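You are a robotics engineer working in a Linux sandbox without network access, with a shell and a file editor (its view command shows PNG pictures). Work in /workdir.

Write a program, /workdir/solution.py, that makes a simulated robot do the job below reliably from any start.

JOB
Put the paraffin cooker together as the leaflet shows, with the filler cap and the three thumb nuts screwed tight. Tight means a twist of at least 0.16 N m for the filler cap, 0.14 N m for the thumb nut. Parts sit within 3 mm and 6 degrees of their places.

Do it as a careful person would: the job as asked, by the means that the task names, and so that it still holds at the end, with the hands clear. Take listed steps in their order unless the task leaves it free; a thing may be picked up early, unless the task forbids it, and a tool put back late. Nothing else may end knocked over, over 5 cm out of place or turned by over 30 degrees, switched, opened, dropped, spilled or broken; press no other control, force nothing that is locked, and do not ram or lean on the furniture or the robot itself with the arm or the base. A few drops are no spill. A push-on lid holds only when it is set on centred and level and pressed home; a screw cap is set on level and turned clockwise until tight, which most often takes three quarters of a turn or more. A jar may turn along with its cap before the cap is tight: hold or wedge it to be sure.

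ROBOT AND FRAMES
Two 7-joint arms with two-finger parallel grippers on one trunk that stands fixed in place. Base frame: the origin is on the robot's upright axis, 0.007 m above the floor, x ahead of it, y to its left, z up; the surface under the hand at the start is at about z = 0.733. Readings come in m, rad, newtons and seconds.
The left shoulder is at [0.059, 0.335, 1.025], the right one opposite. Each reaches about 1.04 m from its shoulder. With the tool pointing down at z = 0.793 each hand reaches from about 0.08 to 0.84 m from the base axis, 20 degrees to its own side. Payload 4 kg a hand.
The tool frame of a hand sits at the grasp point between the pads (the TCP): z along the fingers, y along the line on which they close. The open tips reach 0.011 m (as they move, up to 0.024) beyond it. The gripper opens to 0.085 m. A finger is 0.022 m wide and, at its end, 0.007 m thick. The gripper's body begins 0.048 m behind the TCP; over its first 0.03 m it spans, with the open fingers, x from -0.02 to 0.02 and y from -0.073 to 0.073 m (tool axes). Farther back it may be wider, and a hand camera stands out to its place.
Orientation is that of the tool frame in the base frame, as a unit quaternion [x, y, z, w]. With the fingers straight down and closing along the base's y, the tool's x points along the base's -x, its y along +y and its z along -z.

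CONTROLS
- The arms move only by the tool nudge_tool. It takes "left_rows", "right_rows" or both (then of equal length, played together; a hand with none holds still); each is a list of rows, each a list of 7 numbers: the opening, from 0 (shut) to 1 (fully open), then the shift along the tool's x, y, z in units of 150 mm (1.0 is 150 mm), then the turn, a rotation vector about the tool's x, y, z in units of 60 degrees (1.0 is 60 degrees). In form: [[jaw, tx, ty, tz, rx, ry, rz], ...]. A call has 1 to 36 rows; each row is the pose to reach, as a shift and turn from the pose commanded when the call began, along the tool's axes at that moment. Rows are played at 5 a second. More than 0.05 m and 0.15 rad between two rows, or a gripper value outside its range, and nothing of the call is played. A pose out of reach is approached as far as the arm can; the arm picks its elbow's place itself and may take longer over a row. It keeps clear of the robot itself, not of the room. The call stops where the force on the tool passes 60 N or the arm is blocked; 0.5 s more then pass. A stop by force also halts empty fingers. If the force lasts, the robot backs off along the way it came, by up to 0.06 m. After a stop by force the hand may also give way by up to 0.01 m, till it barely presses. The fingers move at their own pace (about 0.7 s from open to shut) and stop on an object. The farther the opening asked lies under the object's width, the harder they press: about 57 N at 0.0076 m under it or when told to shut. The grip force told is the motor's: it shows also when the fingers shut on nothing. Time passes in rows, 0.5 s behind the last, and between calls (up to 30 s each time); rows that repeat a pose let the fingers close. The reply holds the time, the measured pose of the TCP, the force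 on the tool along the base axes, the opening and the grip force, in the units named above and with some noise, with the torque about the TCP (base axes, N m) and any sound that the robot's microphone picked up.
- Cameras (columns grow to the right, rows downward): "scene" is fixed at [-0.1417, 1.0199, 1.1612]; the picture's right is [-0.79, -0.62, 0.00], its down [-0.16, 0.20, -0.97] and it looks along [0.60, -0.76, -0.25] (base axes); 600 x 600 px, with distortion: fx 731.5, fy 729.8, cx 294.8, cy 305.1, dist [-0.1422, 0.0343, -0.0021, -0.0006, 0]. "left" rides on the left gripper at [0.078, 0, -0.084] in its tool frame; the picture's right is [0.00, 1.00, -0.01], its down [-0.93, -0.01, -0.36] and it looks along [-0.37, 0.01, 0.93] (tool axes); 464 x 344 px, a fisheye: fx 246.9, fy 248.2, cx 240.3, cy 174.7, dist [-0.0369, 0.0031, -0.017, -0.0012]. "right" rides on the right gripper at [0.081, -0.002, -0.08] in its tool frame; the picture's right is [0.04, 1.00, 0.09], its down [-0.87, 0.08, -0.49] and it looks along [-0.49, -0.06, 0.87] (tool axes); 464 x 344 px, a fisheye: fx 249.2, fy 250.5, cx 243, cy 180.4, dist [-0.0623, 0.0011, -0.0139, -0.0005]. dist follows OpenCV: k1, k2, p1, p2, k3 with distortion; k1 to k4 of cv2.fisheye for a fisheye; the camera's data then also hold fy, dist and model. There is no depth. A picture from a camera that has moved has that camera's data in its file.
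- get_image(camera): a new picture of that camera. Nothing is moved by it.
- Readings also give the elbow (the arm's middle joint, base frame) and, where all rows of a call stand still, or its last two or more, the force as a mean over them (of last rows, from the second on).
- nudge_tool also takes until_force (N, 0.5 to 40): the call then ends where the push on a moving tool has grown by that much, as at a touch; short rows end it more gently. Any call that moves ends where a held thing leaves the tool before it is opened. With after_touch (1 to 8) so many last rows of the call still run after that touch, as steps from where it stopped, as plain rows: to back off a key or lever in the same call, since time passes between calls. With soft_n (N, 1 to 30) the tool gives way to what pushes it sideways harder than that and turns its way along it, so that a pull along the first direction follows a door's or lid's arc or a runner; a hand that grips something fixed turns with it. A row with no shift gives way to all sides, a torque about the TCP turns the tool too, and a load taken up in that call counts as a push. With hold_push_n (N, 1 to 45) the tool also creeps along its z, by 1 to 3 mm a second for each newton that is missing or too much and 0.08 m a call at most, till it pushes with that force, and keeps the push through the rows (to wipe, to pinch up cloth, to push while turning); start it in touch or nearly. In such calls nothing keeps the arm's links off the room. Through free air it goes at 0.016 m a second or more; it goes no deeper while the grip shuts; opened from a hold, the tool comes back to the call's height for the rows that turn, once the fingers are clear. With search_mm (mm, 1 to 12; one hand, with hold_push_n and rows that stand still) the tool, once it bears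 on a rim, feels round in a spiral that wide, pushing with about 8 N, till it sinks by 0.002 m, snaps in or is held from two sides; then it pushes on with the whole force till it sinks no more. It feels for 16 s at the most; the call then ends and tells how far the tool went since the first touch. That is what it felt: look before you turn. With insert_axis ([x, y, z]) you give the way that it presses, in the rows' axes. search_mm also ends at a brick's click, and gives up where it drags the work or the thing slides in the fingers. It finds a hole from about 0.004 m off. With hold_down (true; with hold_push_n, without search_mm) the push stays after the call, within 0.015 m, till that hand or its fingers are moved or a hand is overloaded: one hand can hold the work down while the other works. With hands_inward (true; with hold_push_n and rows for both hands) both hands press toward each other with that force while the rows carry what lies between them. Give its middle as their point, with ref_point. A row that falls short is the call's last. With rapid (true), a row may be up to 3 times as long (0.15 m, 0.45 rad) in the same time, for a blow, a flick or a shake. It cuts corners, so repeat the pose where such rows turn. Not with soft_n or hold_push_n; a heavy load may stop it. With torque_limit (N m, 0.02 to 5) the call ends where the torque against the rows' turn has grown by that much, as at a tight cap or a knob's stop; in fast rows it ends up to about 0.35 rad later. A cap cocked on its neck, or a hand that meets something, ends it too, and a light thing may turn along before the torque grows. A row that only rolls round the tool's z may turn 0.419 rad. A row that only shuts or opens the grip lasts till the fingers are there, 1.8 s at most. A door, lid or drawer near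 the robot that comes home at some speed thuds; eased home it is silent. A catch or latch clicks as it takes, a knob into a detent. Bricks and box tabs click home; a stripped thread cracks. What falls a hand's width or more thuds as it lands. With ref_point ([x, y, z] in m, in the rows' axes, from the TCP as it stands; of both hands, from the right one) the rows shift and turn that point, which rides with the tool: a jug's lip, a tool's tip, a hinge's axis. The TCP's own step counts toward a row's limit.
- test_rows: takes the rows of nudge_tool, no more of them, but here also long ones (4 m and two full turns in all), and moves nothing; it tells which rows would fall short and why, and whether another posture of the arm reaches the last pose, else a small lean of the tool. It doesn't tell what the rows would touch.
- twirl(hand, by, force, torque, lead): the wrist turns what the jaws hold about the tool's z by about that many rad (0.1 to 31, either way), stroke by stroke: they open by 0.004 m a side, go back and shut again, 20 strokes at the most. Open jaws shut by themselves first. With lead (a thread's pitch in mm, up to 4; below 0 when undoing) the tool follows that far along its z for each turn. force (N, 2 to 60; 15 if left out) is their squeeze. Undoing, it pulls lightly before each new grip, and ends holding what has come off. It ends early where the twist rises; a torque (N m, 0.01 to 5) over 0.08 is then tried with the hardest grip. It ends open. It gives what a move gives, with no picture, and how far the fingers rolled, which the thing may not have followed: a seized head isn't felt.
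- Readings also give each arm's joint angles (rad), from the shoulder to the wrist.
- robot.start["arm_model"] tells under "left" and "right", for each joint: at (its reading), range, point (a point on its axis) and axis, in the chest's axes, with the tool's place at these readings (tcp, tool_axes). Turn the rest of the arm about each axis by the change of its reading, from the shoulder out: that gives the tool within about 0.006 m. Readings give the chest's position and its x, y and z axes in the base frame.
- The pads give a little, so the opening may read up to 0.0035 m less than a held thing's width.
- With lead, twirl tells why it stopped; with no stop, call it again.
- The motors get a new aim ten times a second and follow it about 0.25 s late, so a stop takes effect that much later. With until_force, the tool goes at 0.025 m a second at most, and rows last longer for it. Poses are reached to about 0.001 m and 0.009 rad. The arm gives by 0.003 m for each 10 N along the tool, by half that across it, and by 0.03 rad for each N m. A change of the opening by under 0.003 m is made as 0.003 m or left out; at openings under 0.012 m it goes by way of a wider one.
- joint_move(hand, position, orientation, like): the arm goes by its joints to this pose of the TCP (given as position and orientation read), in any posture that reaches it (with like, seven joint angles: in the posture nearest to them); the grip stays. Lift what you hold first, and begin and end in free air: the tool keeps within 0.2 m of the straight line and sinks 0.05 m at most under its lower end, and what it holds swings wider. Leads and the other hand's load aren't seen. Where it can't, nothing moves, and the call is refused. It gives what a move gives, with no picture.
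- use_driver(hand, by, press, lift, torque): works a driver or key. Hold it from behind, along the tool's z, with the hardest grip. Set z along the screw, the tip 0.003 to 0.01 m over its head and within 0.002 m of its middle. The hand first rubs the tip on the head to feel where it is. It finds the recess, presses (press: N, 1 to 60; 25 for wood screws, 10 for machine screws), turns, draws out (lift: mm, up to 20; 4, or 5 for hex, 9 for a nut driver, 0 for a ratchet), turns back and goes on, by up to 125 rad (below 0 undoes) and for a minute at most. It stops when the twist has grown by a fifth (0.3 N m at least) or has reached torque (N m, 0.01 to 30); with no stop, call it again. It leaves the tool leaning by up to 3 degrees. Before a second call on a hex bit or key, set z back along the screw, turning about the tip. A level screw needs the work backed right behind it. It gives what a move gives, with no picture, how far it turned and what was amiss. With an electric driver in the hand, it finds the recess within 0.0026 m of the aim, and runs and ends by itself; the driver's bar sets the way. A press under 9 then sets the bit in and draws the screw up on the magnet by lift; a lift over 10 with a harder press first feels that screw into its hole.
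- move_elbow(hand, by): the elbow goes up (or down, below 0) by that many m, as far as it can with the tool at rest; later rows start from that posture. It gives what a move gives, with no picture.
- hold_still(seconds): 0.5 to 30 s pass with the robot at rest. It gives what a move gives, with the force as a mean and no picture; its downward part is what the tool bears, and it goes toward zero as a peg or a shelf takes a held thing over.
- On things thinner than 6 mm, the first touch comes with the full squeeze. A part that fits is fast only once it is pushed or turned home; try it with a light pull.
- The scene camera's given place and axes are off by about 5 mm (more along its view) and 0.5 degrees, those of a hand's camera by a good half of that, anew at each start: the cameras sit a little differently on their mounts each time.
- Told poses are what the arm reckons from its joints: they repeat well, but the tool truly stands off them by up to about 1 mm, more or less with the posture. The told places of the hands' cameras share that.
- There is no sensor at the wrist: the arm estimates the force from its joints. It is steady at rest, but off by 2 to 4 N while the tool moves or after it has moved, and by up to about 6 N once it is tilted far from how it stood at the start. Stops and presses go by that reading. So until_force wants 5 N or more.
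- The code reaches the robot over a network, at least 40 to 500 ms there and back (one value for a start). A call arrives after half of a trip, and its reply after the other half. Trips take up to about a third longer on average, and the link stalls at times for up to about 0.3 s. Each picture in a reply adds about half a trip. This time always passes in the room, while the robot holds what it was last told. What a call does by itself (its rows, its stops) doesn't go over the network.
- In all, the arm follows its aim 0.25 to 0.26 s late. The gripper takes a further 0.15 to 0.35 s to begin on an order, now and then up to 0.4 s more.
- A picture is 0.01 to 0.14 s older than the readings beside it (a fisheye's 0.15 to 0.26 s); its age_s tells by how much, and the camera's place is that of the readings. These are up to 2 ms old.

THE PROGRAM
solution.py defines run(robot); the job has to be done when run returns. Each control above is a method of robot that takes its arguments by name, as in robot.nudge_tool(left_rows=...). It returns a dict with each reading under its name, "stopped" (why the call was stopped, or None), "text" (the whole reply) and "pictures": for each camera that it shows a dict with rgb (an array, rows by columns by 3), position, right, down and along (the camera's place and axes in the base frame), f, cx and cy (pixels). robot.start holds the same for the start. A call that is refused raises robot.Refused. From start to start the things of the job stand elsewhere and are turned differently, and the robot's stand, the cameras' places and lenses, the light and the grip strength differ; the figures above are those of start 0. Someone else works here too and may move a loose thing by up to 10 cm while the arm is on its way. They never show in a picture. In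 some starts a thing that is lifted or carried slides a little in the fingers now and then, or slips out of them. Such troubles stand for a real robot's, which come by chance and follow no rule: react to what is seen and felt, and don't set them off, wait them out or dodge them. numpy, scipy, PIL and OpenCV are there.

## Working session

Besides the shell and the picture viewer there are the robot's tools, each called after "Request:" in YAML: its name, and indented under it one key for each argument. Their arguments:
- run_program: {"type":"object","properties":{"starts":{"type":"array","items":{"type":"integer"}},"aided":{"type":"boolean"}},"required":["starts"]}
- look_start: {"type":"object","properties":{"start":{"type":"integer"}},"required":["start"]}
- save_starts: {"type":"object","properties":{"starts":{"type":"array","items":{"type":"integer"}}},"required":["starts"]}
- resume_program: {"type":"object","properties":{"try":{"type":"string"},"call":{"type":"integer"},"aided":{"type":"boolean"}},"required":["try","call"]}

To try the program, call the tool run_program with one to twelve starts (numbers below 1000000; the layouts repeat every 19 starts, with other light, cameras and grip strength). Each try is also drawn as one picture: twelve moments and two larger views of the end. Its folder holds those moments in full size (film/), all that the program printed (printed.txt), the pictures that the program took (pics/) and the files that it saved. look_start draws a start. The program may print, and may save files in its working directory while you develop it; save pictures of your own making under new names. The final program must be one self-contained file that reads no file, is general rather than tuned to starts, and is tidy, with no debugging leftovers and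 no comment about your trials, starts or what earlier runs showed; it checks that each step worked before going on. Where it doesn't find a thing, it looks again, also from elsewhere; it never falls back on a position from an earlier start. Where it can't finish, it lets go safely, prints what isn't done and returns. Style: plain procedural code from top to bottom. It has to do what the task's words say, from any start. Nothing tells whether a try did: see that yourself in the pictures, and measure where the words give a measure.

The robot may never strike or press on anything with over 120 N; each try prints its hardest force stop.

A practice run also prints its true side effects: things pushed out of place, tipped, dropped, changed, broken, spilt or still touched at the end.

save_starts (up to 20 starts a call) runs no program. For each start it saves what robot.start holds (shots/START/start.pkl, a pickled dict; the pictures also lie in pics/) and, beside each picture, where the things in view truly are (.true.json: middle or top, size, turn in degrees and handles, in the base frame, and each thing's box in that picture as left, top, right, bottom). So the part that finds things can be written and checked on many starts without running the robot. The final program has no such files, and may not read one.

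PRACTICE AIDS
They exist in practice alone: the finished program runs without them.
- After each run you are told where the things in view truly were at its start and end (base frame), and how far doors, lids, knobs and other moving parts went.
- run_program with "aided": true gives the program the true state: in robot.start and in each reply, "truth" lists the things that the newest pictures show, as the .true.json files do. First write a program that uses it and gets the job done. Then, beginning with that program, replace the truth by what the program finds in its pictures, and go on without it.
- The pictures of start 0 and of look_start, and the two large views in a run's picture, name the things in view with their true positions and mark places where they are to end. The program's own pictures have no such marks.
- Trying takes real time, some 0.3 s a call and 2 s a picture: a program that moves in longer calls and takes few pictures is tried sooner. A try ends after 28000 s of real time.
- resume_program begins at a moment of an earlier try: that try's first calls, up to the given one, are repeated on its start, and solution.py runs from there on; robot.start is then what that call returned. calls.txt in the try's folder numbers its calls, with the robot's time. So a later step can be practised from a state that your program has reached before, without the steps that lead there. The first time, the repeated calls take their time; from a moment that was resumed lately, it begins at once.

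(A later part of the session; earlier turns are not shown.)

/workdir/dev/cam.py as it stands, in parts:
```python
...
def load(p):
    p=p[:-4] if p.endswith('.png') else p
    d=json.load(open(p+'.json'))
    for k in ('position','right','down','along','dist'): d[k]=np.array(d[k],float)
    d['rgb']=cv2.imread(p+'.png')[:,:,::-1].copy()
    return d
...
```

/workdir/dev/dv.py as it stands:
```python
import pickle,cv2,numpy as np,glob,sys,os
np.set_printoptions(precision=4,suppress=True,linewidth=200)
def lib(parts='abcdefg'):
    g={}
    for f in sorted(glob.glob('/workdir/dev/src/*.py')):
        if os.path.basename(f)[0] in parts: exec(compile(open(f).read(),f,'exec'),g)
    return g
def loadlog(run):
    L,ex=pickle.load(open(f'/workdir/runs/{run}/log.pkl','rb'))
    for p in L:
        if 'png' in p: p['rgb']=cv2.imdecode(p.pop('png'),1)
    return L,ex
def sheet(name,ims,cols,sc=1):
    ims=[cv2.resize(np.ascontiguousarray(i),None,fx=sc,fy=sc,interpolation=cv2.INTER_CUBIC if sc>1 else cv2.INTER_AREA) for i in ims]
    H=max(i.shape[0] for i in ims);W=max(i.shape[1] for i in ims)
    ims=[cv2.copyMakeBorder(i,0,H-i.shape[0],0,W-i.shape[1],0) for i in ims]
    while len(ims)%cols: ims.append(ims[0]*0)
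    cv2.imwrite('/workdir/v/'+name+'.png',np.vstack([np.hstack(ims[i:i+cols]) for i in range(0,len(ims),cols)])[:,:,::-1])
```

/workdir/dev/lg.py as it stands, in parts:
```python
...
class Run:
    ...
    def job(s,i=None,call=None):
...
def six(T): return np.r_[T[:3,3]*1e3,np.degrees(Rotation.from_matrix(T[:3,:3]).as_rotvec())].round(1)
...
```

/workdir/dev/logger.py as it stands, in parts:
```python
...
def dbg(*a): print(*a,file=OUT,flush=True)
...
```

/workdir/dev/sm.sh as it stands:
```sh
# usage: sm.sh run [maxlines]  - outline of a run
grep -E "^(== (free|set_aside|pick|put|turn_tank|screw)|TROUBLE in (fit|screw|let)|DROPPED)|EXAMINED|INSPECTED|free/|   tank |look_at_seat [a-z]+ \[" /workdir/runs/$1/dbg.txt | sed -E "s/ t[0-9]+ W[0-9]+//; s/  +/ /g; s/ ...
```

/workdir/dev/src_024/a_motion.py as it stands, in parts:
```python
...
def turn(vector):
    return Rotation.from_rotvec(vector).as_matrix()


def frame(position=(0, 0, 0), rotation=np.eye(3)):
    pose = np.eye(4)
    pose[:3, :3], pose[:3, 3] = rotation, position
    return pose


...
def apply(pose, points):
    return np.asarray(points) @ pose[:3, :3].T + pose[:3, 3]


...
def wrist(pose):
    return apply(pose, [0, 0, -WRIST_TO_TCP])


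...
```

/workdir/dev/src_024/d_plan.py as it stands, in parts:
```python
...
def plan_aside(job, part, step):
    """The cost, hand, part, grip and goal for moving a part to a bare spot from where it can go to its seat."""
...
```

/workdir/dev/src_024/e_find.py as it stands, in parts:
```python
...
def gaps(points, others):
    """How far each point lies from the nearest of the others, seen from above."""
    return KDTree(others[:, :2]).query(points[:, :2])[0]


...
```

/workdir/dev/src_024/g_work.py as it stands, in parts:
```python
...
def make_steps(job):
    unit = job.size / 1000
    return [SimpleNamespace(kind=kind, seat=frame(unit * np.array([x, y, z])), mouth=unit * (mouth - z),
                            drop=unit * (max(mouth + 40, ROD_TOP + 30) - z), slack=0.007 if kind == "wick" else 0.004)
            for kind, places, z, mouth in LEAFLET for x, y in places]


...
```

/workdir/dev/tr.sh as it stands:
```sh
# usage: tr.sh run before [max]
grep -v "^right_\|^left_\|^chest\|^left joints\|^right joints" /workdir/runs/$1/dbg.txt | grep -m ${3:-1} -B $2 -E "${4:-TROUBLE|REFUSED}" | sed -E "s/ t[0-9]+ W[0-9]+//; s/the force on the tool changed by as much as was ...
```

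```bash
cd /workdir/dev; sh tr.sh 024_start124 30 1 "did not get" | cut -c1-260
```

```text
 #677 travel/look_from l p [0.4981,0.0229,0.9516] F [1.2,-0.6,1.8] Tz 0.06 w 0.0605 e [-0.4 0.7 0.2] 
 see_tank tank [233,234] [0 0 -0.1 0 0 0] 0.49 [0.48,0.5] [1405,1363]
 look_at_seat nut [233,234] [-0.1 0.4 -0.1 -0.8 0.6 0] 0.57 [0.56,0.54] [87,85]
== screw 678 235 nut nut
 #679 rise/swing l p [0.4984,0.0223,1.0742] F [1.2,-0.8,0.5] Tz 0.15 w 0.0605 e [ 0.3 -0.6 0.2] 
 #680 swing/park l p [0.2996,0.6203,1.0801] F [-0.2,0.3,1.7] Tz -0.03 w 0.0605 [-0.911,0.161,-0.033,1.573,0.005,1.41,0.026] 
 #682 travel/reach_cooker r p [0.3025,0.0429,0.922] F [-2.4,0.0,4.6] Tz 0.13 w 0.0281 e [27.8 5.3 59.7] SHORT {'right hand out of reach,approached as far as the arm can': "row 2 (row 2: the arm would meet the robot's body; short by 0.013 m and 0.017 rad)"}
and out of reach,approached as far as the arm can: row 2 (row 2: the arm would meet the robot's body; short by 0.013 m and 0.017 rad)
 #683 rise/swing r p [0.3029,0.0428,0.9812] F [-5.0,1.1,4.7] Tz -0.15 w 0.0281 e [ 0.4 -0.1 -92.8] SHORT {'right hand out of reach,approached as far as the arm can': "row 2 (row 2: the arm would meet the robot's body; short by 0.018 m and 0.0 rad)"}
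hand out of reach,approached as far as the arm can: row 2 (row 2: the arm would meet the robot's body; short by 0.018 m and 0.0 rad)
 #683 swing/travel r p [0.3029,0.0428,0.9812] F [-5.0,1.1,4.7] Tz -0.15 w 0.0281 [1.201,0.754,-0.73,2.147,1.515,1.759,-2.843] NOSWING {'right hand out of reach,approached as far as the arm can': "row 2 (row 2: the arm would meet the robot's body; short by 0.01
 #684 loosen/travel r p [0.303,0.0427,0.981] F [-3.2,0.4,4.3] Tz -0.19 w 0.0281 e [ 0.1 -0.1 -0.2] 
 #686 travel/reach_cooker r p [0.303,0.0427,0.981] F [-3.0,0.4,4.5] Tz -0.19 w 0.0281 e [ 28.3 5.1 102.2] SHORT {'right hand out of reach,approached as far as the arm can': "row 3 (row 3: the arm would meet the robot's body; short by 0.006 m and 0.017 rad)"}
hand out of reach,approached as far as the arm can: row 3 (row 3: the arm would meet the robot's body; short by 0.006 m and 0.017 rad)
 #687 rise/swing r p [0.303,0.0427,0.981] F [-3.0,0.5,4.4] Tz -0.2 w 0.0281 e [ 0. 0. -93.] SHORT {'right hand out of reach,approached as far as the arm can': "row 1 (row 1: the arm would meet the robot's body; short by 0.031 m and 0.0 rad)"}
t hand out of reach,approached as far as the arm can: row 1 (row 1: the arm would meet the robot's body; short by 0.031 m and 0.0 rad)
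 #687 swing/travel r p [0.303,0.0427,0.981] F [-3.0,0.5,4.4] Tz -0.2 w 0.0281 [1.218,0.744,-0.702,2.147,1.51,1.738,-2.7] NOSWING {'right hand out of reach,approached as far as the arm can': "row 1 (row 1: the arm would meet the robot's body; short by 0.031 m a
 #688 loosen/travel r p [0.303,0.0427,0.981] F [-2.9,0.3,4.5] Tz -0.16 w 0.0281 e [0. 0. 0.] 
 #690 travel/reach_cooker r p [0.303,0.0427,0.981] F [-2.9,0.3,4.5] Tz -0.17 w 0.0281 e [ 28.3 5.1 102.2] SHORT {'right hand out of reach,approached as far as the arm can': "row 3 (row 3: the arm would meet the robot's body; short by 0.006 m and 0.017 rad)"}
hand out of reach,approached as far as the arm can: row 3 (row 3: the arm would meet the robot's body; short by 0.006 m and 0.017 rad)
 #691 rise/swing r p [0.303,0.0427,0.981] F [-3.1,0.5,4.4] Tz -0.19 w 0.0281 e [ 0. 0. -93.] SHORT {'right hand out of reach,approached as far as the arm can': "row 1 (row 1: the arm would meet the robot's body; short by 0.031 m and 0.0 rad)"}
t hand out of reach,approached as far as the arm can: row 1 (row 1: the arm would meet the robot's body; short by 0.031 m and 0.0 rad)
 #691 swing/travel r p [0.303,0.0427,0.981] F [-3.1,0.5,4.4] Tz -0.19 w 0.0281 [1.218,0.744,-0.702,2.147,1.51,1.738,-2.7] NOSWING {'right hand out of reach,approached as far as the arm can': "row 1 (row 1: the arm would meet the robot's body; short by 0.031 m 
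 #692 loosen/travel r p [0.303,0.0427,0.981] F [-3.1,0.5,4.4] Tz -0.18 w 0.0281 e [0. 0. 0.] 
 #694 travel/reach_cooker r p [0.303,0.0427,0.981] F [-3.0,0.3,4.3] Tz -0.18 w 0.0281 e [ 28.3 5.1 102.2] SHORT {'right hand out of reach,approached as far as the arm can': "row 3 (row 3: the arm would meet the robot's body; short by 0.006 m and 0.017 rad)"}
hand out of reach,approached as far as the arm can: row 3 (row 3: the arm would meet the robot's body; short by 0.006 m and 0.017 rad)
 #695 rise/swing r p [0.303,0.0427,0.981] F [-3.1,0.3,4.5] Tz -0.16 w 0.0281 e [ 0. 0. -93.] SHORT {'right hand out of reach,approached as far as the arm can': "row 1 (row 1: the arm would meet the robot's body; short by 0.031 m and 0.0 rad)"}
t hand out of reach,approached as far as the arm can: row 1 (row 1: the arm would meet the robot's body; short by 0.031 m and 0.0 rad)
 #695 swing/travel r p [0.303,0.0427,0.981] F [-3.1,0.3,4.5] Tz -0.16 w 0.0281 [1.218,0.744,-0.702,2.147,1.51,1.738,-2.7] NOSWING {'right hand out of reach,approached as far as the arm can': "row 1 (row 1: the arm would meet the robot's body; short by 0.031 m 
 #696 loosen/travel r p [0.303,0.0427,0.981] F [-2.9,0.3,4.4] Tz -0.16 w 0.0281 e [0. 0. 0.] 
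TROUBLE in screw the right arm did not get where it should
```

```bash
cd /workdir/dev; cat lg.py; grep -n "robot's body" /workdir/runs/0*/dbg.txt | grep "^[^ ]*   #" | sed -E "s/ t[0-9]+ W[0-9]+//; s/\{.*//; s/F \[.*e \[/e [/; s#/workdir/runs/##" | awk -F: '{c[$1]++; if(c[$1]<=2) print}' | cut -c1-170; grep -n "^ *#68[1-3] \|^68[1-3]" /workdir/runs/024_start124/calls.txt | cut -c1-300; sed -n '/#682/,/#683/p' /workdir/runs/024_start124/dbg.txt | cut -c1-300 | head -12
```

```text
from geo import *
class Run:
    def __init__(s,run):
        s.L,s.ex=loadlog(run); s.run=run
    def job(s,i=None,call=None):
        d=pickle.loads(s.L[i]['state'] if call is None else s.ex['states'][call]); job=NS(**d); job.shapes=make_shapes(job.size)
        if not hasattr(job,'clutter'):
            ks=[k for k in s.ex['states'] if k<=s.L[i]['call']]
            job.clutter=pickle.loads(s.ex['states'][max(ks)])['clutter'] if ks else np.zeros((0,3))
        p=s.L[i] if call is None else [p for p in s.L if p['call']<=call][-1]
        job.reply={}; job.bumps=getattr(job,'bumps',[]); job.setbacks=0; job.chance=np.random.default_rng(0)
        for h in HANDS:
            job.reply[h+'_position']=p['tools'][h][:3,3]; job.reply[h+'_orientation']=Rotation.from_matrix(p['tools'][h][:3,:3]).as_quat(); job.reply[h+'_opening']=p['openings'][h]
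        return job
    def view(s,i):
        p=s.L[i]; v=make_view(p['hand'],p,p['tools'][p['hand']],p['openings'][p['hand']]); v.tag=p['tag']; v.tools=p['tools']; v.rgb=p['rgb']; v.n=i; return v
    def truth(s,i):
        c=s.L[i]['call']; t=[t for t in s.ex['truth'] if t[0]<=c]; return t[-1][2] if t else []
def label(im,t):
    im=np.ascontiguousarray(im); cv2.putText(im,str(t),(3,14),0,0.5,(255,255,0),1,cv2.LINE_AA); return im
def six(T): return np.r_[T[:3,3]*1e3,np.degrees(Rotation.from_matrix(T[:3,:3]).as_rotvec())].round(1)
def dif(A,B): return np.r_[(A-B)[:3,3]*1e3,np.degrees(Rotation.from_matrix(A[:3,:3]@B[:3,:3].T).as_rotvec())].round(1)
NAMES={'wick':'wick','narrow sleeve':'narrow burner sleeve','wide sleeve':'wide burner sleeve','chimney':'cooker chimney','spreader':'flame spreader','stand':'pot stand','spacer':'spacer','cap':'filler cap','nut':'thumb nut','tank':'paraffin cooker tank'}
def near_truth(R,i,kind,c):
    ts=[t for t in R.truth(i) if t['name']==NAMES[kind]]
    if not ts: return None
    t=min(ts,key=lambda t:norm(np.array(t['centre'])-c))
    return t if norm(np.array(t['centre'])-c)<0.03 else None
def tilt(T): return np.degrees(np.arccos(min(1,T[2,2])))
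017_start85/dbg.txt:907:   #1294 travel/reach_cooker l p [0.3052, -0.0287, 0.859] e [ 1.4 13.  -0. ] SHORT 
020_start104/dbg.txt:700:   #938 travel/reach_cooker l p [0.3048, 0.3222, 0.9913] e [ -6.2 375.8 122.6] SHORT 
020_start104/dbg.txt:724:   #1022 travel/reach_cooker l p [0.3056, 0.322, 0.9923] e [ -4.7 375.5 123.8] SHORT 
024_start124/dbg.txt:638:   #682 travel/reach_cooker r p [0.3025, 0.0429, 0.922] e [27.8  5.3 59.7] SHORT 
024_start124/dbg.txt:643:   #683 rise/swing r p [0.3029, 0.0428, 0.9812] e [  0.4  -0.1 -92.8] SHORT 
681:681 1318.1 s nudge_tool
682:682 1319.9 s nudge_tool
683:683 1322.2 s nudge_tool
   #682 travel/reach_cooker r t1320 W1609 p [0.3025, 0.0429, 0.922] F [-2.4, 0.0, 4.6] Tz 0.13 w 0.0281 e [27.8  5.3 59.7] SHORT {'right hand out of reach, approached as far as the arm can': "row 2 (row 2: the arm would meet the robot's body; short by 0.013 m and 0.017 rad)"}
and out of reach, approached as far as the arm can: row 2 (row 2: the arm would meet the robot's body; short by 0.013 m and 0.017 rad)
right joints allow a turn about the tool's z of: [0.0, -5.934]
chest position: [-0.0001, 0.0, 1.0248]
chest axes: [[1.0, 0.0, 0.0], [0.0, 1.0, 0.0], [0.0, 0.0, 1.0]] [1.606, 0.78, -0.147, 2.173, 1.471, 1.374, -2.981] [27.8 5.3 59.7 1.5 2.7 -0.3]
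   #683 rise/swing r t1322 W1611 p [0.3029, 0.0428, 0.9812] F [-5.0, 1.1, 4.7] Tz -0.15 w 0.0281 e [  0.4  -0.1 -92.8] SHORT {'right hand out of reach, approached as far as the arm can': "row 2 (row 2: the arm would meet the robot's body; short by 0.018 m and 0.0 rad)"}
```

```bash
cd /workdir/dev; sh tr.sh 024_start131 24 1 "did not get" | grep -v "^[a-z]" | cut -c1-250; sh sm.sh 024_start129 60
```

```text
 #153 travel/look_from r p [0.6044,-0.0106,0.89] F [-1.8,1.0,-0.9] Tz 0.0 w 0.06 e [-0.1 0.3 -0.5] SHORT {'right hand out of reach,approached as far as the arm can': 'row 14 (row 14: joint 7 at its end (1 is at the shoulder); short by 0.0 m and 0.14 
 #154 rise/swing r p [0.6027,-0.0101,0.8999] F [-0.5,0.9,-1.2] Tz -0.01 w 0.06 e [ -1.7 0.5 -186.9] SHORT {'right hand out of reach,approached as far as the arm can': 'row 1 (row 1: joint 7 at its end (1 is at the shoulder); short by 0.03 m and 0.0 r
 out of reach,approached as far as the arm can: row 1 (row 1: joint 7 at its end (1 is at the shoulder); short by 0.03 m and 0.0 rad)
 #154 swing/travel r p [0.6027,-0.0101,0.8999] F [-0.5,0.9,-1.2] Tz -0.01 w 0.06 [0.976,1.319,1.763,0.972,1.677,-1.868,-3.058] NOSWING {'right hand out of reach,approached as far as the arm can': 'row 1 (row 1: joint 7 at its end (1 is at the shoulde
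 #155 loosen/travel r p [0.6028,-0.01,0.9001] F [-2.3,-0.5,0.8] Tz -0.23 w 0.06 e [0.1 0.1 0.2] 
 #157 travel/look_from r p [0.6026,-0.0118,0.8904] F [-1.2,0.4,-0.4] Tz -0.08 w 0.06 e [-1.9 -0.9 -0.1] SHORT {'right hand out of reach,approached as far as the arm can': 'row 6 (row 6: joint 7 at its end (1 is at the shoulder); short by 0.002 m and 
 #158 rise/swing r p [0.6016,-0.0106,0.9002] F [-1.0,-0.1,-0.9] Tz 0.05 w 0.06 e [ -1. 1.2 -186.6] SHORT {'right hand out of reach,approached as far as the arm can': 'row 1 (row 1: joint 7 at its end (1 is at the shoulder); short by 0.03 m and 0.017 
 #158 swing/travel r p [0.6016,-0.0106,0.9002] F [-1.0,-0.1,-0.9] Tz 0.05 w 0.06 [0.97,1.377,1.895,0.988,1.557,-1.943,-3.061] NOSWING {'right hand out of reach,approached as far as the arm can': 'row 1 (row 1: joint 7 at its end (1 is at the shoulder
 #159 loosen/travel r p [0.6008,-0.0107,0.9011] F [-1.7,-0.1,1.2] Tz -0.28 w 0.06 e [-0.8 -0.1 0.9] 
 #161 travel/look_from r p [0.6018,-0.0102,0.8924] F [-0.9,-0.3,-0.2] Tz -0.1 w 0.06 e [-2.7 0.7 1.9] SHORT {'right hand out of reach,approached as far as the arm can': 'row 6 (row 6: joint 7 at its end (1 is at the shoulder); short by 0.002 m and 0.
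 #162 rise/swing r p [0.6007,-0.0091,0.9017] F [-1.5,-0.5,1.6] Tz -0.23 w 0.06 e [ -1.1 1.1 -185.1] SHORT {'right hand out of reach,approached as far as the arm can': 'row 1 (row 1: joint 7 at its end (1 is at the shoulder); short by 0.03 m and 0.017
 #162 swing/travel r p [0.6007,-0.0091,0.9017] F [-1.5,-0.5,1.6] Tz -0.23 w 0.06 [0.97,1.375,1.899,0.976,1.559,-1.946,-3.061] NOSWING {'right hand out of reach,approached as far as the arm can': 'row 1 (row 1: joint 7 at its end (1 is at the shoulder
 #163 loosen/travel r p [0.6005,-0.0094,0.9013] F [-2.1,0.2,-0.3] Tz 0.03 w 0.06 e [-0.2 -0.3 -0.4] 
 #165 travel/look_from r p [0.6019,-0.0093,0.8931] F [0.1,0.7,1.4] Tz 0.05 w 0.06 e [-2.6 1.6 2.6] SHORT {'right hand out of reach,approached as far as the arm can': 'row 6 (row 6: joint 7 at its end (1 is at the shoulder); short by 0.003 m and 0.14 
 #166 rise/swing r p [0.6009,-0.0087,0.9018] F [-0.6,0.1,2.3] Tz -0.03 w 0.06 e [ -1. 0.6 -185. ] SHORT {'right hand out of reach,approached as far as the arm can': 'row 1 (row 1: joint 7 at its end (1 is at the shoulder); short by 0.03 m and 0.017 r
 #166 swing/travel r p [0.6009,-0.0087,0.9018] F [-0.6,0.1,2.3] Tz -0.03 w 0.06 [0.983,1.318,1.766,0.977,1.682,-1.868,-3.063] NOSWING {'right hand out of reach,approached as far as the arm can': 'row 1 (row 1: joint 7 at its end (1 is at the shoulder
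 #167 loosen/travel r p [0.6005,-0.0082,0.9022] F [-0.8,-0.4,0.5] Tz -0.15 w 0.06 e [-0.4 0.5 0.4] 
TROUBLE in fit_part the right arm did not get where it should
 tank [611.5 -24. 741.8 -0. -0. 178.8] [611.5 -24.0 741.8 0 0 178.8] 
== pick 90 42 right cap lean 0.00
== put 104 47 right cap
 look_at_seat cap [49,50] [1.1 0.1 0.4 0.9 -1.5 0] 0.62 [0.55,0.66] [93,82]
== screw 118 51 cap cap
== turn_tank 118 51 -0.5235987755982988
 look_at_seat cap [58,59] [0.6 -0.4 -1.7 0.5 -0.9 0] 0.72 [0.71,0.67] [54,58]
== pick 176 60 right wick lean 0.00
== put 190 65 right wick
 look_at_seat wick [67,68] [-0.3 -0.1 0 0.1 -0.4 0] 0.40 [0.37,0.41] [64,46]
== pick 204 69 right wick lean 0.00
== put 216 74 right wick
 look_at_seat wick [76,77] [0.0 0 0.2 -0.2 0.2 0] 0.40 [0.28,0.47] [46,61]
== pick 230 78 right wick lean 0.00
== put 242 83 right wick
 look_at_seat wick [85,86] [0.2 0 0.1 -0.2 0.4 0] 0.34 [0.23,0.4] [44,57]
== pick 256 87 right wick lean 0.15
== put 268 92 right wick
 look_at_seat wick [94,95] [0.0 0.2 0.3 -0.4 0.1 0] 0.41 [0.4,0.38] [52,60]
== pick 282 96 right wick lean 0.15
== put 294 101 right wick
 look_at_seat wick [103,104] [0.2 0.1 0.6 -0.2 0.3 0] 0.40 [0.38,0.39] [63,61]
== free 308 105 wick
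 #310 free/get_at r p [0.6337,-0.3434,0.7689] F [0.6,-0.9,-0.6] w 0.0 e [-0.4 -0.1 -1.1] 
 #311 free/get_at r p [0.6935,-0.334,0.7711] F [0.6,-0.9,-2.0] w 0.0 e [-0. 0.8 1.1] 
 #312 free/get_at r p [0.685,-0.3358,0.771] F [-0.4,-0.9,-0.4] w 0.0 e [ 0.4 -0.5 -0.1] 
TROUBLE in fit_part no hand gets at the wick as it lay
 EXAMINED wick 146 [ 0.718 -0.324 0.748] [0.86 0.52 0.01] [-0.9 0.4 0.4 0.3 -0.5 -1.4] 0.98 -> 0.44
 tank [612. -22. 742. -0. 0. 149.6] [0.1 0.1 0.2 0 0 0.2] 
== free 401 148 wick
 #403 free/get_at r p [0.6975,-0.3075,0.7703] F [-0.2,0.1,-0.8] w 0.0 e [-0.6 -0.4 0.6] 
 #404 free/get_at r p [0.7442,-0.3467,0.7701] F [0.1,-0.2,-1.2] w 0.0 e [ 0.6 -0.5 0.4] 
 #405 free/get_at r p [0.7369,-0.3413,0.7695] F [1.9,-0.9,-1.5] w 0.0 e [-0.5 -0.5 -0.6] 
TROUBLE in fit_part no hand gets at the wick as it lay
 EXAMINED wick 189 [ 0.76 -0.358 0.748] [ 0.65 0.76 -0.02] [-0.9 0.2 0.2 -0.9 0.7 -1.3] 1.70 -> 0.54
 EXAMINED nut 193 [0.793 0.096 0.75 ] [ 0. -0. 1.] [0.0 -0.2 1.5 0 0 0] 1.16 -> 0.72
 tank [612. -22. 741.8 -0. 0. 149.8] [0.0 0 -0.2 0 0 0.1] 
== free 504 195 wick
 #509 free/get_at r p [0.7622,-0.387,0.7717] F [0.9,1.1,-1.3] w 0.0 e [ 0.2 -0.7 0.2] 
 #510 free/get_at r p [0.7685,-0.3262,0.7717] F [1.5,1.6,-1.5] w 0.0 e [-0. 0.5 0.2] 
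 #511 free/get_at r p [0.7677,-0.3347,0.7717] F [1.2,0.5,0.0] w 0.0 e [0.2 0.4 0. ] 
TROUBLE in fit_part no hand gets at the wick as it lay
 EXAMINED wick 236 [ 0.751 -0.339 0.749] [ 0.36 0.93 -0.03] [0.5 -0.1 1.2 -1.6 0.6 -1.0] 1.32 -> 0.49
 tank [612.1 -21.8 742. -0. 0. 149.8] [0.1 0.2 0.2 0 0 0] 
== free 600 238 wick
 #602 free/get_at r p [0.7489,-0.3682,0.7712] F [0.9,0.9,-0.5] w 0.0 e [-0.9 0.1 -0.8] 
 #603 free/get_at r p [0.7567,-0.3094,0.7726] F [0.0,1.4,-1.7] w 0.0 e [ 0.4 -0.8 0.6] 
 #604 free/get_at r p [0.7562,-0.3172,0.7735] F [-1.1,1.1,-2.9] w 0.0 e [0.5 1.1 0.9] 
TROUBLE in fit_part no hand gets at the wick as it lay
 EXAMINED wick 279 [ 0.74 -0.312 0.748] [0.6 0.8 0. ] [0.7 0 -0.5 -0.1 0.1 0.9] 1.25 -> 0.46
 tank [612.1 -22. 742.1 -0. 0. 149.7] [0 -0.2 0.1 0 0 -0.1] 
== free 693 281 wick
 #695 free/get_at r p [0.7159,-0.2903,0.7697] F [-1.2,0.4,-0.9] w 0.0 e [-0.1 -0.2 0.4] 
 #696 free/get_at r p [0.7406,-0.3454,0.7685] F [-0.6,-0.6,-0.2] w 0.0 e [ 0.5 -0.4 -0.8] 
 #697 free/get_at r p [0.737,-0.3365,0.7693] F [0.3,2.4,-1.2] w 0.0 e [0. 0.7 0.8] 
TROUBLE in fit_part no hand gets at the wick as it lay
 EXAMINED wick 322 [ 0.753 -0.318 0.749] [-0.21 0.98 -0.03] [1.1 0.3 1.6 -1.6 -0.3 1.3] 1.22 -> 0.51
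 tank [612. -21.8 741.8 -0. 0. 149.7] [-0.1 0.2 -0.2 0 0 0] 
== pick 786 324 right wick lean 1.35
 INSPECTED wick 329 [0.2 0 -0.3 0 -1.7 0] 35s
```

```bash
cd /workdir/dev; cat geo.py | head -30; cat > q1.py <<'E'
from lg import *
import time
R=Run('024_start129'); job=R.job(call=308)
for p in job.loose: print(p.kind,six(p.pose))
part=[p for p in job.loose if p.kind=='wick'][0]
skin = apply(part.pose, job.shapes[part.kind].skin)
near = [(gaps(apply(other.pose, job.shapes[other.kind].skin), skin).min(), other) for other in job.loose]
print('clutter gap',gaps(job.clutter,skin).min(), len(job.spots))
for gap, other in sorted(near, key=lambda pair: pair[0])[:4]:
    step = next(step for step in make_steps(job)[len(job.fitted):] if step.kind == other.kind)
    t=time.time(); cost, *plan = plan_aside(job, other, step)
    print(other.kind,round(gap,3),cost,time.time()-t)
E
python q1.py; sh sm.sh 020_start110 40 | grep -A3 -E "free|aside"; ls /workdir/runs | grep start110
```

```text
from dv import *
from types import SimpleNamespace as NS
G=lib(); globals().update(G)
def mkjob(L):
    job=NS(mount={},fix={h:np.eye(4) for h in HANDS})
    for h in HANDS:
        Ms=[inverse(p['tools'][h])@frame(p['position'],np.array([p['right'],p['down'],p['along']]).T) for p in L if p['hand']==h]
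        job.mount[h]=frame(np.median([m[:3,3] for m in Ms],0),Rotation.from_matrix([m[:3,:3] for m in Ms]).mean().as_matrix()) if Ms else np.eye(4)
    job.views=[]
    for p in L:
        v=make_view(p['hand'],p,p['tools'][p['hand']],p['openings'][p['hand']]); v.tag=p['tag']; v.tools=p['tools']; v.rgb=p['rgb']; v.info=p.get('info'); job.views.append(v)
    return job
def mk(name,rings=(),walls=(),solids=(),lines=()):
    return NS(name=name,rings=np.array(rings,float).reshape(-1,4)/1e3,walls=np.array(walls,float).reshape(-1,5)/1e3,solids=np.array(solids,float).reshape(-1,6)/1e3,lines=np.array(lines,float).reshape(-1,2,3)/1e3)
def one(s,kind,i):
    d=dict(name=s.name,rings=[],walls=[],lines=[],solids=s.solids); d[kind]=[getattr(s,kind)[i]]; return NS(**d)
def bundle(items,P,free,spans):
    """items: (job,view,shapefn(P),placefn(P),keys); P dict; free: dict name->sigma"""
    names=list(free); P0=dict(P)
    for span in spans:
        J=[];o=[];w=[]
        for job,v,sf,pf,keys in items:
            keys=[k for k in keys if k in free]
            s=sf(P);T=pf(P)
            pert=[(sf(Q),pf(Q)) for Q in ({**P,k:P[k]+free[k]*1e-3} for k in keys)]
            for kind in('rings','walls','lines'):
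                for i,a in enumerate(getattr(s,kind)):
                    try: m=match_edges(job,v,one(s,kind,i),T,span,masked=s.name!='pads')
                    except ValueError: m=None
                    if not m: continue
spreader [ 386.3 -475.7  742.8    0.    -0.    -0. ]
stand [718.6 321.5 741.3  -0.   -0.   33.7]
wide sleeve [ 634.3 -413.1  741.6    0.    -0.    -0. ]
narrow sleeve [ 497.6 -217.4  742.6    0.    -0.    -0. ]
chimney [ 620.9 -261.8  743.4   -0.     0.    -0. ]
spacer [534.5 366.3 753.5  -0.    0.   -0. ]
spacer [503.1 317.8 753.8  -0.    0.    0. ]
spacer [527.6 334.7 753.3  -0.    0.    0. ]
nut [392.1  -3.9 741.1   0.    0.   -0. ]
nut [441.5 -98.2 741.9   0.   -0.   -0. ]
nut [793.2  95.5 741.3  -0.   -0.   -0. ]
wick [ 657.5 -344.2  742.6    0.     0.     0. ]
clutter gap 0.10847129881416397 3220
wick 0.0 inf 0.004322052001953125
wide sleeve 0.018 inf 0.004110097885131836
chimney 0.023 inf 0.0040683746337890625
narrow sleeve 0.172 inf 0.0040247440338134766
== free 299 105 wick
== set_aside 299 105 right wide sleeve lean 0.00 lean 3.14
== pick 299 105 right wide sleeve lean 0.00
== pick 318 110 right wick lean 0.15
== put 330 115 right wick
020_start110
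```

```bash
cd /workdir/dev; cat > q2.py <<'E'
from lg import *
import re,glob
st=pickle.load(open(glob.glob('/workdir/shots/*/start.pkl')[0],'rb'))
M=st['arm_model']
def fk(h,q):
    m=M[h]; T=np.eye(4); pts=[]
    for i in range(7):
        p=np.array(m['point'][i]); a=np.array(m['axis'][i])
        pts.append(apply(T,p))
        T=T@frame(p,turn(a*(q[i]-m['at'][i])))@frame(-p)
    return np.array(pts)+[0,0,1.025], apply(T,m['tcp'])+[0,0,1.025], T[:3,:3]@np.array(m['tool_axes']).T
for f in ['017_start85','020_start104','024_start124']:
    txt=open(f'/workdir/runs/{f}/dbg.txt').read().split('\n'); n=0
    for i,l in enumerate(txt):
        if l.startswith('   #') and "robot's body" in l and 'SHORT' in l:
            h='left' if ' l t' in l else 'right'
            for k in txt[i+1:i+8]:
                m=re.search(r'\]\] (\[[^\]]*\])',k)
                if m:
                    q=eval(m.group(1)); pts,tcp,Rm=fk(h,q)
                    print(f,h,q,'elbow',pts[3].round(3),'wrist',pts[5].round(3),'tcp',tcp.round(3),wrist(frame(tcp,Rm)).round(3)); break
            n+=1
            if n>1: break
E
python q2.py
```

```text
017_start85 left [1.6, 0.939, -0.131, 2.131, 1.452, 1.342, -3.047] elbow [ 0.056 -0.009  1.274] wrist [ 0.014 -0.028  0.963] tcp [ 0.305 -0.029  0.859] [ 0.013 -0.028  0.963]
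020_start104 left [-0.667, -0.576, -0.353, 2.531, -0.543, 0.654, 0.164] elbow [-0.125  0.192  1.377] wrist [0.137 0.311 1.252] tcp [0.305 0.323 0.992] [0.137 0.311 1.252]
020_start104 left [-0.695, -0.581, -0.365, 2.527, -0.565, 0.667, 0.188] elbow [-0.123  0.185  1.375] wrist [0.138 0.311 1.252] tcp [0.306 0.322 0.993] [0.138 0.311 1.253]
024_start124 right [1.606, 0.78, -0.147, 2.173, 1.471, 1.374, -2.981] elbow [ 0.055 -0.035  1.325] wrist [0.009 0.02  1.019] tcp [0.302 0.043 0.923] [0.008 0.02  1.019]
024_start124 right [1.201, 0.754, -0.73, 2.147, 1.515, 1.759, -2.843] elbow [ 0.17  -0.067  1.335] wrist [0.009 0.019 1.078] tcp [0.303 0.043 0.982] [0.009 0.019 1.078]
```

```bash
cd /workdir/dev; cat src/e_find.py
```

```text
# ---------------------------------------------------------------- finding things

COUNTS = {"stand": 1, "chimney": 1, "wide sleeve": 1, "narrow sleeve": 1, "spreader": 1,
          "spacer": 3, "cap": 1, "nut": 3, "wick": 6}
LEAST_SUPPORT = {"tank": 0.3, "stand": 0.3, "chimney": 0.33, "wide sleeve": 0.33, "narrow sleeve": 0.38,
                 "spreader": 0.47, "spacer": 0.35, "cap": 0.4, "nut": 0.36, "wick": 0.27}
TABLE_LEVELS = np.arange(0.716, 0.765, 0.006)
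BASES, FLOORS = (0.0, 0.006, 0.012), (0.0, 0.012, 0.025, 0.06)
CELL, COARSE = 0.0015, 8
MAP_CORNER, MAP_BLOCKS = np.array([0.12, -0.84]), np.array([92, 140])


def top_view(job, view, z, low, high):
    """A picture laid onto the level z between two blocks of the map, and how squarely it sees each cell."""
    blocks = np.mgrid[low[0]:high[0], low[1]:high[1]].transpose(1, 2, 0)
    points = np.insert(MAP_CORNER + CELL * (COARSE * (blocks + 0.5) - 0.5), 2, z, axis=2)
    ray = camera(job, view)[:3, 3] - points
    worth = ray[..., 2:] ** 4 / np.linalg.norm(ray, axis=2, keepdims=True) ** 6
    fine = cv2.resize(np.float32(np.dstack([project(job, view, points), worth])), None, fx=COARSE, fy=COARSE)
    places = fine[..., :2].copy()
    return sample(view.image, places), fine[..., 2] * sample(clear_mask(job, view), places, cv2.INTER_NEAREST)


def edge_map(job, views, z):
    """The edges on which the views agree at the level z, as complex numbers of twice their direction."""
    edges, weights = np.zeros(MAP_BLOCKS * COARSE, np.complex64), np.full(MAP_BLOCKS * COARSE, 2.0, np.float32)
    for view in views:
        eye = camera(job, view)[:3, 3]
        low, high = (np.clip((eye[:2] + side * (eye[2] - z) - MAP_CORNER) // (CELL * COARSE), 0, MAP_BLOCKS)
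                     .astype(int) for side in (-0.9, 0.9))
        if (high > low).all():
            image, worth = top_view(job, view, z, low, high)
            dx, dy = (cv2.Sobel(image, -1, *order, scale=1 / 8) for order in ((0, 1), (1, 0)))
            xx, yy, xy, light = (cv2.transform(term, np.ones((1, 3))) for term in (dx * dx, dy * dy, dx * dy, image))
            window = tuple(slice(a, b) for a, b in zip(low * COARSE, high * COARSE))
            edges[window] += (xx - yy + 2j * xy) * (worth / (xx + yy + (3 + 0.012 * light) ** 2))
            weights[window] += worth
    return edges / weights


def likely_poses(job, views, shape, rests, count, maps, within=2.0):
    """Among shifted copies of the resting poses, within so far of the tank, those that best suit the edge maps."""
    best, which = np.zeros(MAP_BLOCKS * COARSE, np.float32), np.zeros(MAP_BLOCKS * COARSE, np.int16)
    for number, rest in enumerate(rests):
        points, tangents = outline(shape, apply(inverse(rest), rest[:3, 3] + 0.3 * UP), 700)
        points, tangents = apply(rest, points), tangents @ rest[:3, :3].T
        levels = np.round(points[:, 2] / 0.006).astype(int)
        cells = np.round(points[:, :2] / CELL).astype(int)
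        half = np.abs(cells).max()
        score = np.zeros_like(best)
        for level in np.unique(levels):
            if level not in maps:
                maps[level] = edge_map(job, views, level * 0.006)
            kernel, own = np.zeros((2 * half + 1,) * 2, complex), levels == level
            np.add.at(kernel, tuple((cells[own] + half).T), -(tangents[own] @ (1, 1j, 0)) ** 2 / len(points))
            for half_of in (np.real, np.imag):
                score += cv2.filter2D(half_of(maps[level]).copy(), -1, half_of(kernel).copy())
        which[score > best], best = number, np.maximum(best, score)
    peaks = np.argwhere((best == cv2.dilate(best, np.ones((13, 13)))) & (best > 0.04))
    peaks = peaks[np.linalg.norm(MAP_CORNER + CELL * peaks - job.tank[:2, 3], axis=1) < within]
    peaks = peaks[np.argsort(-best[tuple(peaks.T)])[:count]]
    return [shifted(rests[which[tuple(peak)]], np.append(MAP_CORNER + CELL * peak, 0)) for peak in peaks]


def best_views(job, views, point, blockers=(), count=4):
    """The views that show a point from nearest by."""
    def shows(view):
        return (sample(clear_mask(job, view), project(job, view, point[None]), cv2.INTER_NEAREST)[0]
                and not hidden(point[None], camera(job, view)[:3, 3], blockers)[0])
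    return sorted(filter(shows, views), key=lambda view: norm((view.told[:3, 3] - point) * (2, 2, 1)))[:count]


def facing(job, views, pose):
    """The tank's pose, turned by those sixths of a turn that put neck and rods where they are seen.

    Once work on the tank has begun, the way it faced before counts as well.
    """
    def likelihood(turned):
        matches = locate(job, views, marks_shape(job, 0.06), turned, (0.001, 0.001, 0.003, 0, 0, 0.02), (3, 2))[1]
        return support(matches) + (0.1 if job.fitted else 0) * turned[:3, 0] @ job.tank[:3, 0]

    return max((pose @ spun(angle) for angle in np.radians(range(0, 360, 60))), key=likelihood)


def search_tank(job, views, levels):
    """How well the views bear out the tank where they show it best, and its pose there."""
    shape, found = cooker_shape(job), [(0.0, job.tank)]
    for guess in likely_poses(job, views, shape, [frame(z * UP) for z in levels], 2, {}):
        near = best_views(job, views, guess[:3, 3] + 0.1 * UP, count=2)
        tries = [locate(job, near, shape, guess @ spun(angle), (0.004, 0.004, 0.006, 0, 0, 0.06), (4, 3, 2))
                 for angle in np.radians(range(0, 120, 10))]
        pose = max(tries, key=lambda result: support(result[1]))[0]
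        near = best_views(job, views, pose[:3, 3] + 0.1 * UP, count=5)
        pose, matches = locate(job, near, shape, pose, (0.003, 0.003, 0.005, 0, 0, 0.03), (3, 2))
        found.append((support(matches), facing(job, near, pose)))
    return max(found, key=lambda result: result[0])


def calibrate(job, views):
    """Fits the tank's pose and size, and how the cameras truly sit, to views of the tank and the pads."""
    number = {id(view): i for i, view in enumerate(views)}

    def fix(values, hand):
        return nudged(np.eye(4), values[7 + 6 * HANDS.index(hand):])

    def place(values, view, shape):
        if shape.name == "pads":
            return inverse(job.mount[view.hand] @ fix(values, view.hand))
        tank = shifted(nudged(job.tank, values), values[19 + 3 * number[id(view)]:][:3])
        tank[:3, :3] *= 1 + values[6]
        return inverse(view.told @ fix(values, view.hand)) @ tank

    spread = ([0.005] * 3 + [1e-6, 1e-6, 0.03, 0.025] + [0.002, 0.002, 0.004, 0.006, 0.006, 0.006] * 2
              + [0.0003] * 3 * len(views))
    sights = [(view, shape) for view in views for shape in (job.shapes["tank"], pads_shape(view.opening))]
    values, matches = fit(job, sights, place, spread, (7, 6, 5, 4, 3, 2, 2, 1.5))
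    job.tank, job.size = nudged(job.tank, values), job.size * (1 + values[6])
    job.fix = {hand: fix(values, hand) for hand in HANDS}
    job.shapes = make_shapes(job.size)
    return support(matches[::2])


def stereo_points(job, pair):
    """The points in the room that two views, taken side by side, both show."""
    eyes = [camera(job, view)[:3, 3] for view in pair]
    base, focal = norm(eyes[1] - eyes[0]), 200
    right = (eyes[1] - eyes[0]) / base
    down = np.cross(camera(job, pair[0])[:3, 2], right)
    axes = np.array([right, down / norm(down), np.cross(right, down) / norm(down)])
    rows, columns = np.mgrid[:340, :580]
    rays = np.dstack([(columns - 330) / focal, (rows - 170) / focal, np.ones(rows.shape)]) @ axes
    places = [project(job, view, eye + rays) for view, eye in zip(pair, eyes)]
    images = [np.uint8(sample(view.image, at)) for view, at in zip(pair, places)]
    masks = [sample(clear_mask(job, view), at, cv2.INTER_NEAREST) > 0 for view, at in zip(pair, places)]
    disparity = cv2.StereoSGBM_create(0, 128, 5, 600, 2400, disp12MaxDiff=1, uniquenessRatio=15,
                                      speckleWindowSize=100, speckleRange=1).compute(*images) / 16
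    texture = cv2.blur(np.abs(cv2.Sobel(images[0], cv2.CV_32F, 1, 0, scale=1 / 8)).sum(axis=2), (3, 3))
    sure = (disparity > 20) & (texture > 9) & masks[0]
    sure &= np.take_along_axis(masks[1], np.clip(columns - disparity, 0, columns).astype(int), axis=1)
    return eyes[0] + rays[sure] * (focal * base / disparity[sure])[:, None]


def find_clutter(job, pairs):
    """Points on whatever stands up from the table, where two pairs of views agree on them."""
    voxels = [np.unique(np.round((stereo_points(job, pair) - job.table * UP) / 0.008), axis=0) for pair in pairs]
    voxels, votes = np.unique(np.concatenate(voxels), axis=0, return_counts=True)
    voxels = voxels[(votes > 1) & (voxels[:, 2] > 2)]
    crowded = KDTree(voxels).query_ball_point(voxels, 2.5, return_length=True) > 4
    return voxels[crowded] * 0.008 + job.table * UP


def find_holders(job, views):
    """Points on the peg strip and on the wick rack, which are too low and plain to show as clutter."""
    points, maps = [], {}
    rests = [shifted(spun(angle), job.table * UP) for angle in np.radians(range(0, 180, 2))]
    for ways in HOLDERS:
        found = [(150, np.zeros((0, 3)))]
        for shape in (holder_shape(job.size, *way) for way in ways):
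            for guess in likely_poses(job, views, shape, rests, 6, maps, within=0.6):
                pose, matches = locate(job, best_views(job, views, guess[:3, 3], count=8), shape, guess,
                                       (0.004, 0.004, 0.0005, 0, 0, 0.02), (4, 3, 2))
                if support(matches) > 0.3:
                    found.append((evidence(matches), apply(pose, shape.skin)))
        points.append(max(found, key=lambda result: result[0])[1])
    return points


def middle(job, part):
    return apply(part.pose, height(job.shapes[part.kind]) / 2 * UP)


def gaps(points, others):
    """How far each point lies from the nearest of the others, seen from above."""
    return KDTree(others[:, :2]).query(points[:, :2])[0]


def standing(job, but=None):
    """The tubes that can hide a loose part from a camera."""
    shapes = [placed_shape(job.shapes[part.kind], part.pose) for part in job.loose
              if part is not but and upright(part.pose)]
    return joined([placed_shape(cooker_shape(job), job.tank)] + shapes).solids


def has_room(job, part):
    """Whether nothing known takes up the place where a part seems to be."""
    points = apply(part.pose, job.shapes[part.kind].skin)
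    taller = job.clutter[job.clutter[:, 2] > max(points[:, 2].max() + 0.012, job.table + 0.055)]
    known = obstacles(job, clutter=False)
    known = known[known[:, 2] > job.table + (0.065 if points[:, 2].min() > job.table + 0.045 else 0.004)]
    return np.median(gaps(points, known)) > 0.006 and (gaps(taller, points) < 0.012).sum() < 4


def freedom(part):
    """How far a loose part may be turned, about the base axes, from where it is thought to be."""
    return (0.03, 0.03, 0.06) if lying(part.pose) else (0, 0, 0.06 * (part.kind == "stand"))


def stands_out(job, views, part):
    """What a small part's colour says for it, from 0 to 1.5: a true one has colours that do not occur round it."""
    shape = job.shapes[part.kind]
    if girth(shape) > 0.02:
        return 1.0
    for view in best_views(job, views, middle(job, part), count=1):
        outside = np.ones(view.image.shape[:2], np.uint8)
        cv2.fillConvexPoly(outside, cv2.convexHull(np.int32(project(job, view, apply(part.pose, shape.skin)).round())), 0)
        away = cv2.distanceTransform(outside, cv2.DIST_L2, 3) * norm((view.told - part.pose)[:3, 3]) / view.focal[0]
        own, near = view.image[outside == 0], view.image[abs(away - 0.006) < 0.003]
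        return 1.5 * np.mean(KDTree(near).query(own, [len(near) // 100 + 1])[0] > 12)
    return 0.0


def size_up(job, views, part, guesses, count=5, spans=(3, 2, 1.5)):
    """Puts the part at the pose, near one of the guesses, that the nearest views bear out best.

    No part is sunk into the table, and the underside of a nut or cap has fainter edges than its top.
    """
    shape, blockers, tries = job.shapes[part.kind], standing(job, part), []
    views = best_views(job, views, middle(job, part) + 0.01 * UP, blockers, count)
    for part.pose in guesses:
        pose, matches = locate(job, views, shape, part.pose, (0.002, 0.002, 0.002, *freedom(part)), spans, blockers)
        sunk = job.table - apply(pose, shape.skin)[:, 2].min()
        tries.append((support(matches) * (1.12 if pose[2, 2] < -0.9 else 1) - 100 * max(sunk - 0.002, 0), pose))
    part.score, part.pose = max(tries, key=lambda result: result[0])


def missing(job, kind):
    return COUNTS[kind] - sum(part.kind == kind for part in job.loose + job.fitted)


def stances(shape):
    """Groups of poses in which a part may rest over the origin: as it was laid out, and then after a fall."""
    groups = [[spun(angle) for angle in np.radians(range(0, 120 if shape.name == "stand" else 1, 8))]]
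    if shape.name not in ("stand", "spreader"):
        angles = np.radians(range(0, 360, 10) if height(shape) < 0.05 else range(0, 180, 5))
        groups.append([spun(angle) @ on_its_side(shape) for angle in angles])
    return groups + [[on_its_head(shape)]] * (shape.name in THREADS)


def laid_out(job, views, kind, maps):
    """Upright parts of this kind, wherever the views may show one."""
    shape, parts = job.shapes[kind], []
    levels = [job.table + z for z in BASES if z == 0 or girth(shape) < 0.04]
    rests = [shifted(pose, z * UP) for z in levels for pose in stances(shape)[0]]
    for pose in likely_poses(job, views, shape, rests, 6 + 6 * COUNTS[kind], maps):
        part = SimpleNamespace(kind=kind, pose=pose)
        if has_room(job, part):
            size_up(job, views, part, [shifted(pose, (z - pose[2, 3]) * UP) for z in levels])
            parts.append(part)
    return parts


def fallen(job, views, kind, maps):
    """Parts of this kind that may have fallen onto the table, onto a holder or onto the tank."""
    shape, parts = job.shapes[kind], []
    for z in FLOORS if girth(shape) < 0.04 else FLOORS[:1]:
        for group in stances(shape):
            rests = [shifted(pose, (job.table + z) * UP) for pose in group]
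            poses = likely_poses(job, views, shape, rests, 300, maps, 0.105 if z == FLOORS[-1] else 2)
            found = [SimpleNamespace(kind=kind, pose=pose) for pose in poses]
            for part in [part for part in found if stands_out(job, views, part) > 0.5 and has_room(job, part)][:10]:
                size_up(job, views, part, [part.pose])
                parts.append(part)
    return parts


def note(job, part):
    """Takes a part that has been found off the clutter and onto the list of loose parts."""
    points = apply(part.pose, job.shapes[part.kind].skin)
    margin = np.where(job.clutter[:, 2] < points[:, 2].max() + 0.008, 0.016, 0.005)
    job.clutter = job.clutter[gaps(job.clutter, points) > margin]
    job.loose.append(part)


def bare_spots(job, views):
    """Places on the bare table, each with the radius that is bare round it."""
    edges = np.max([np.abs(edge_map(job, views, job.table + z)) for z in (0, 0.012, 0.024)], axis=0)
    places = MAP_CORNER + CELL * np.dstack(np.indices(edges.shape))
    away = np.linalg.norm(places - job.tank[:2, 3], axis=2)
    patches = cv2.connectedComponents(cv2.erode(np.uint8((edges < 0.22) & (away < 0.65) & (places[..., 0] < 1.0)), np.ones((7, 7))))[1]
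    table = np.bincount(patches[(away < 0.17) & (patches > 0)], minlength=2)[1:].argmax() + 1
    room = CELL * cv2.distanceTransform(np.uint8(patches == table), cv2.DIST_L2, 5)
    return np.dstack([places, room])[::16, ::16].reshape(-1, 3)
```

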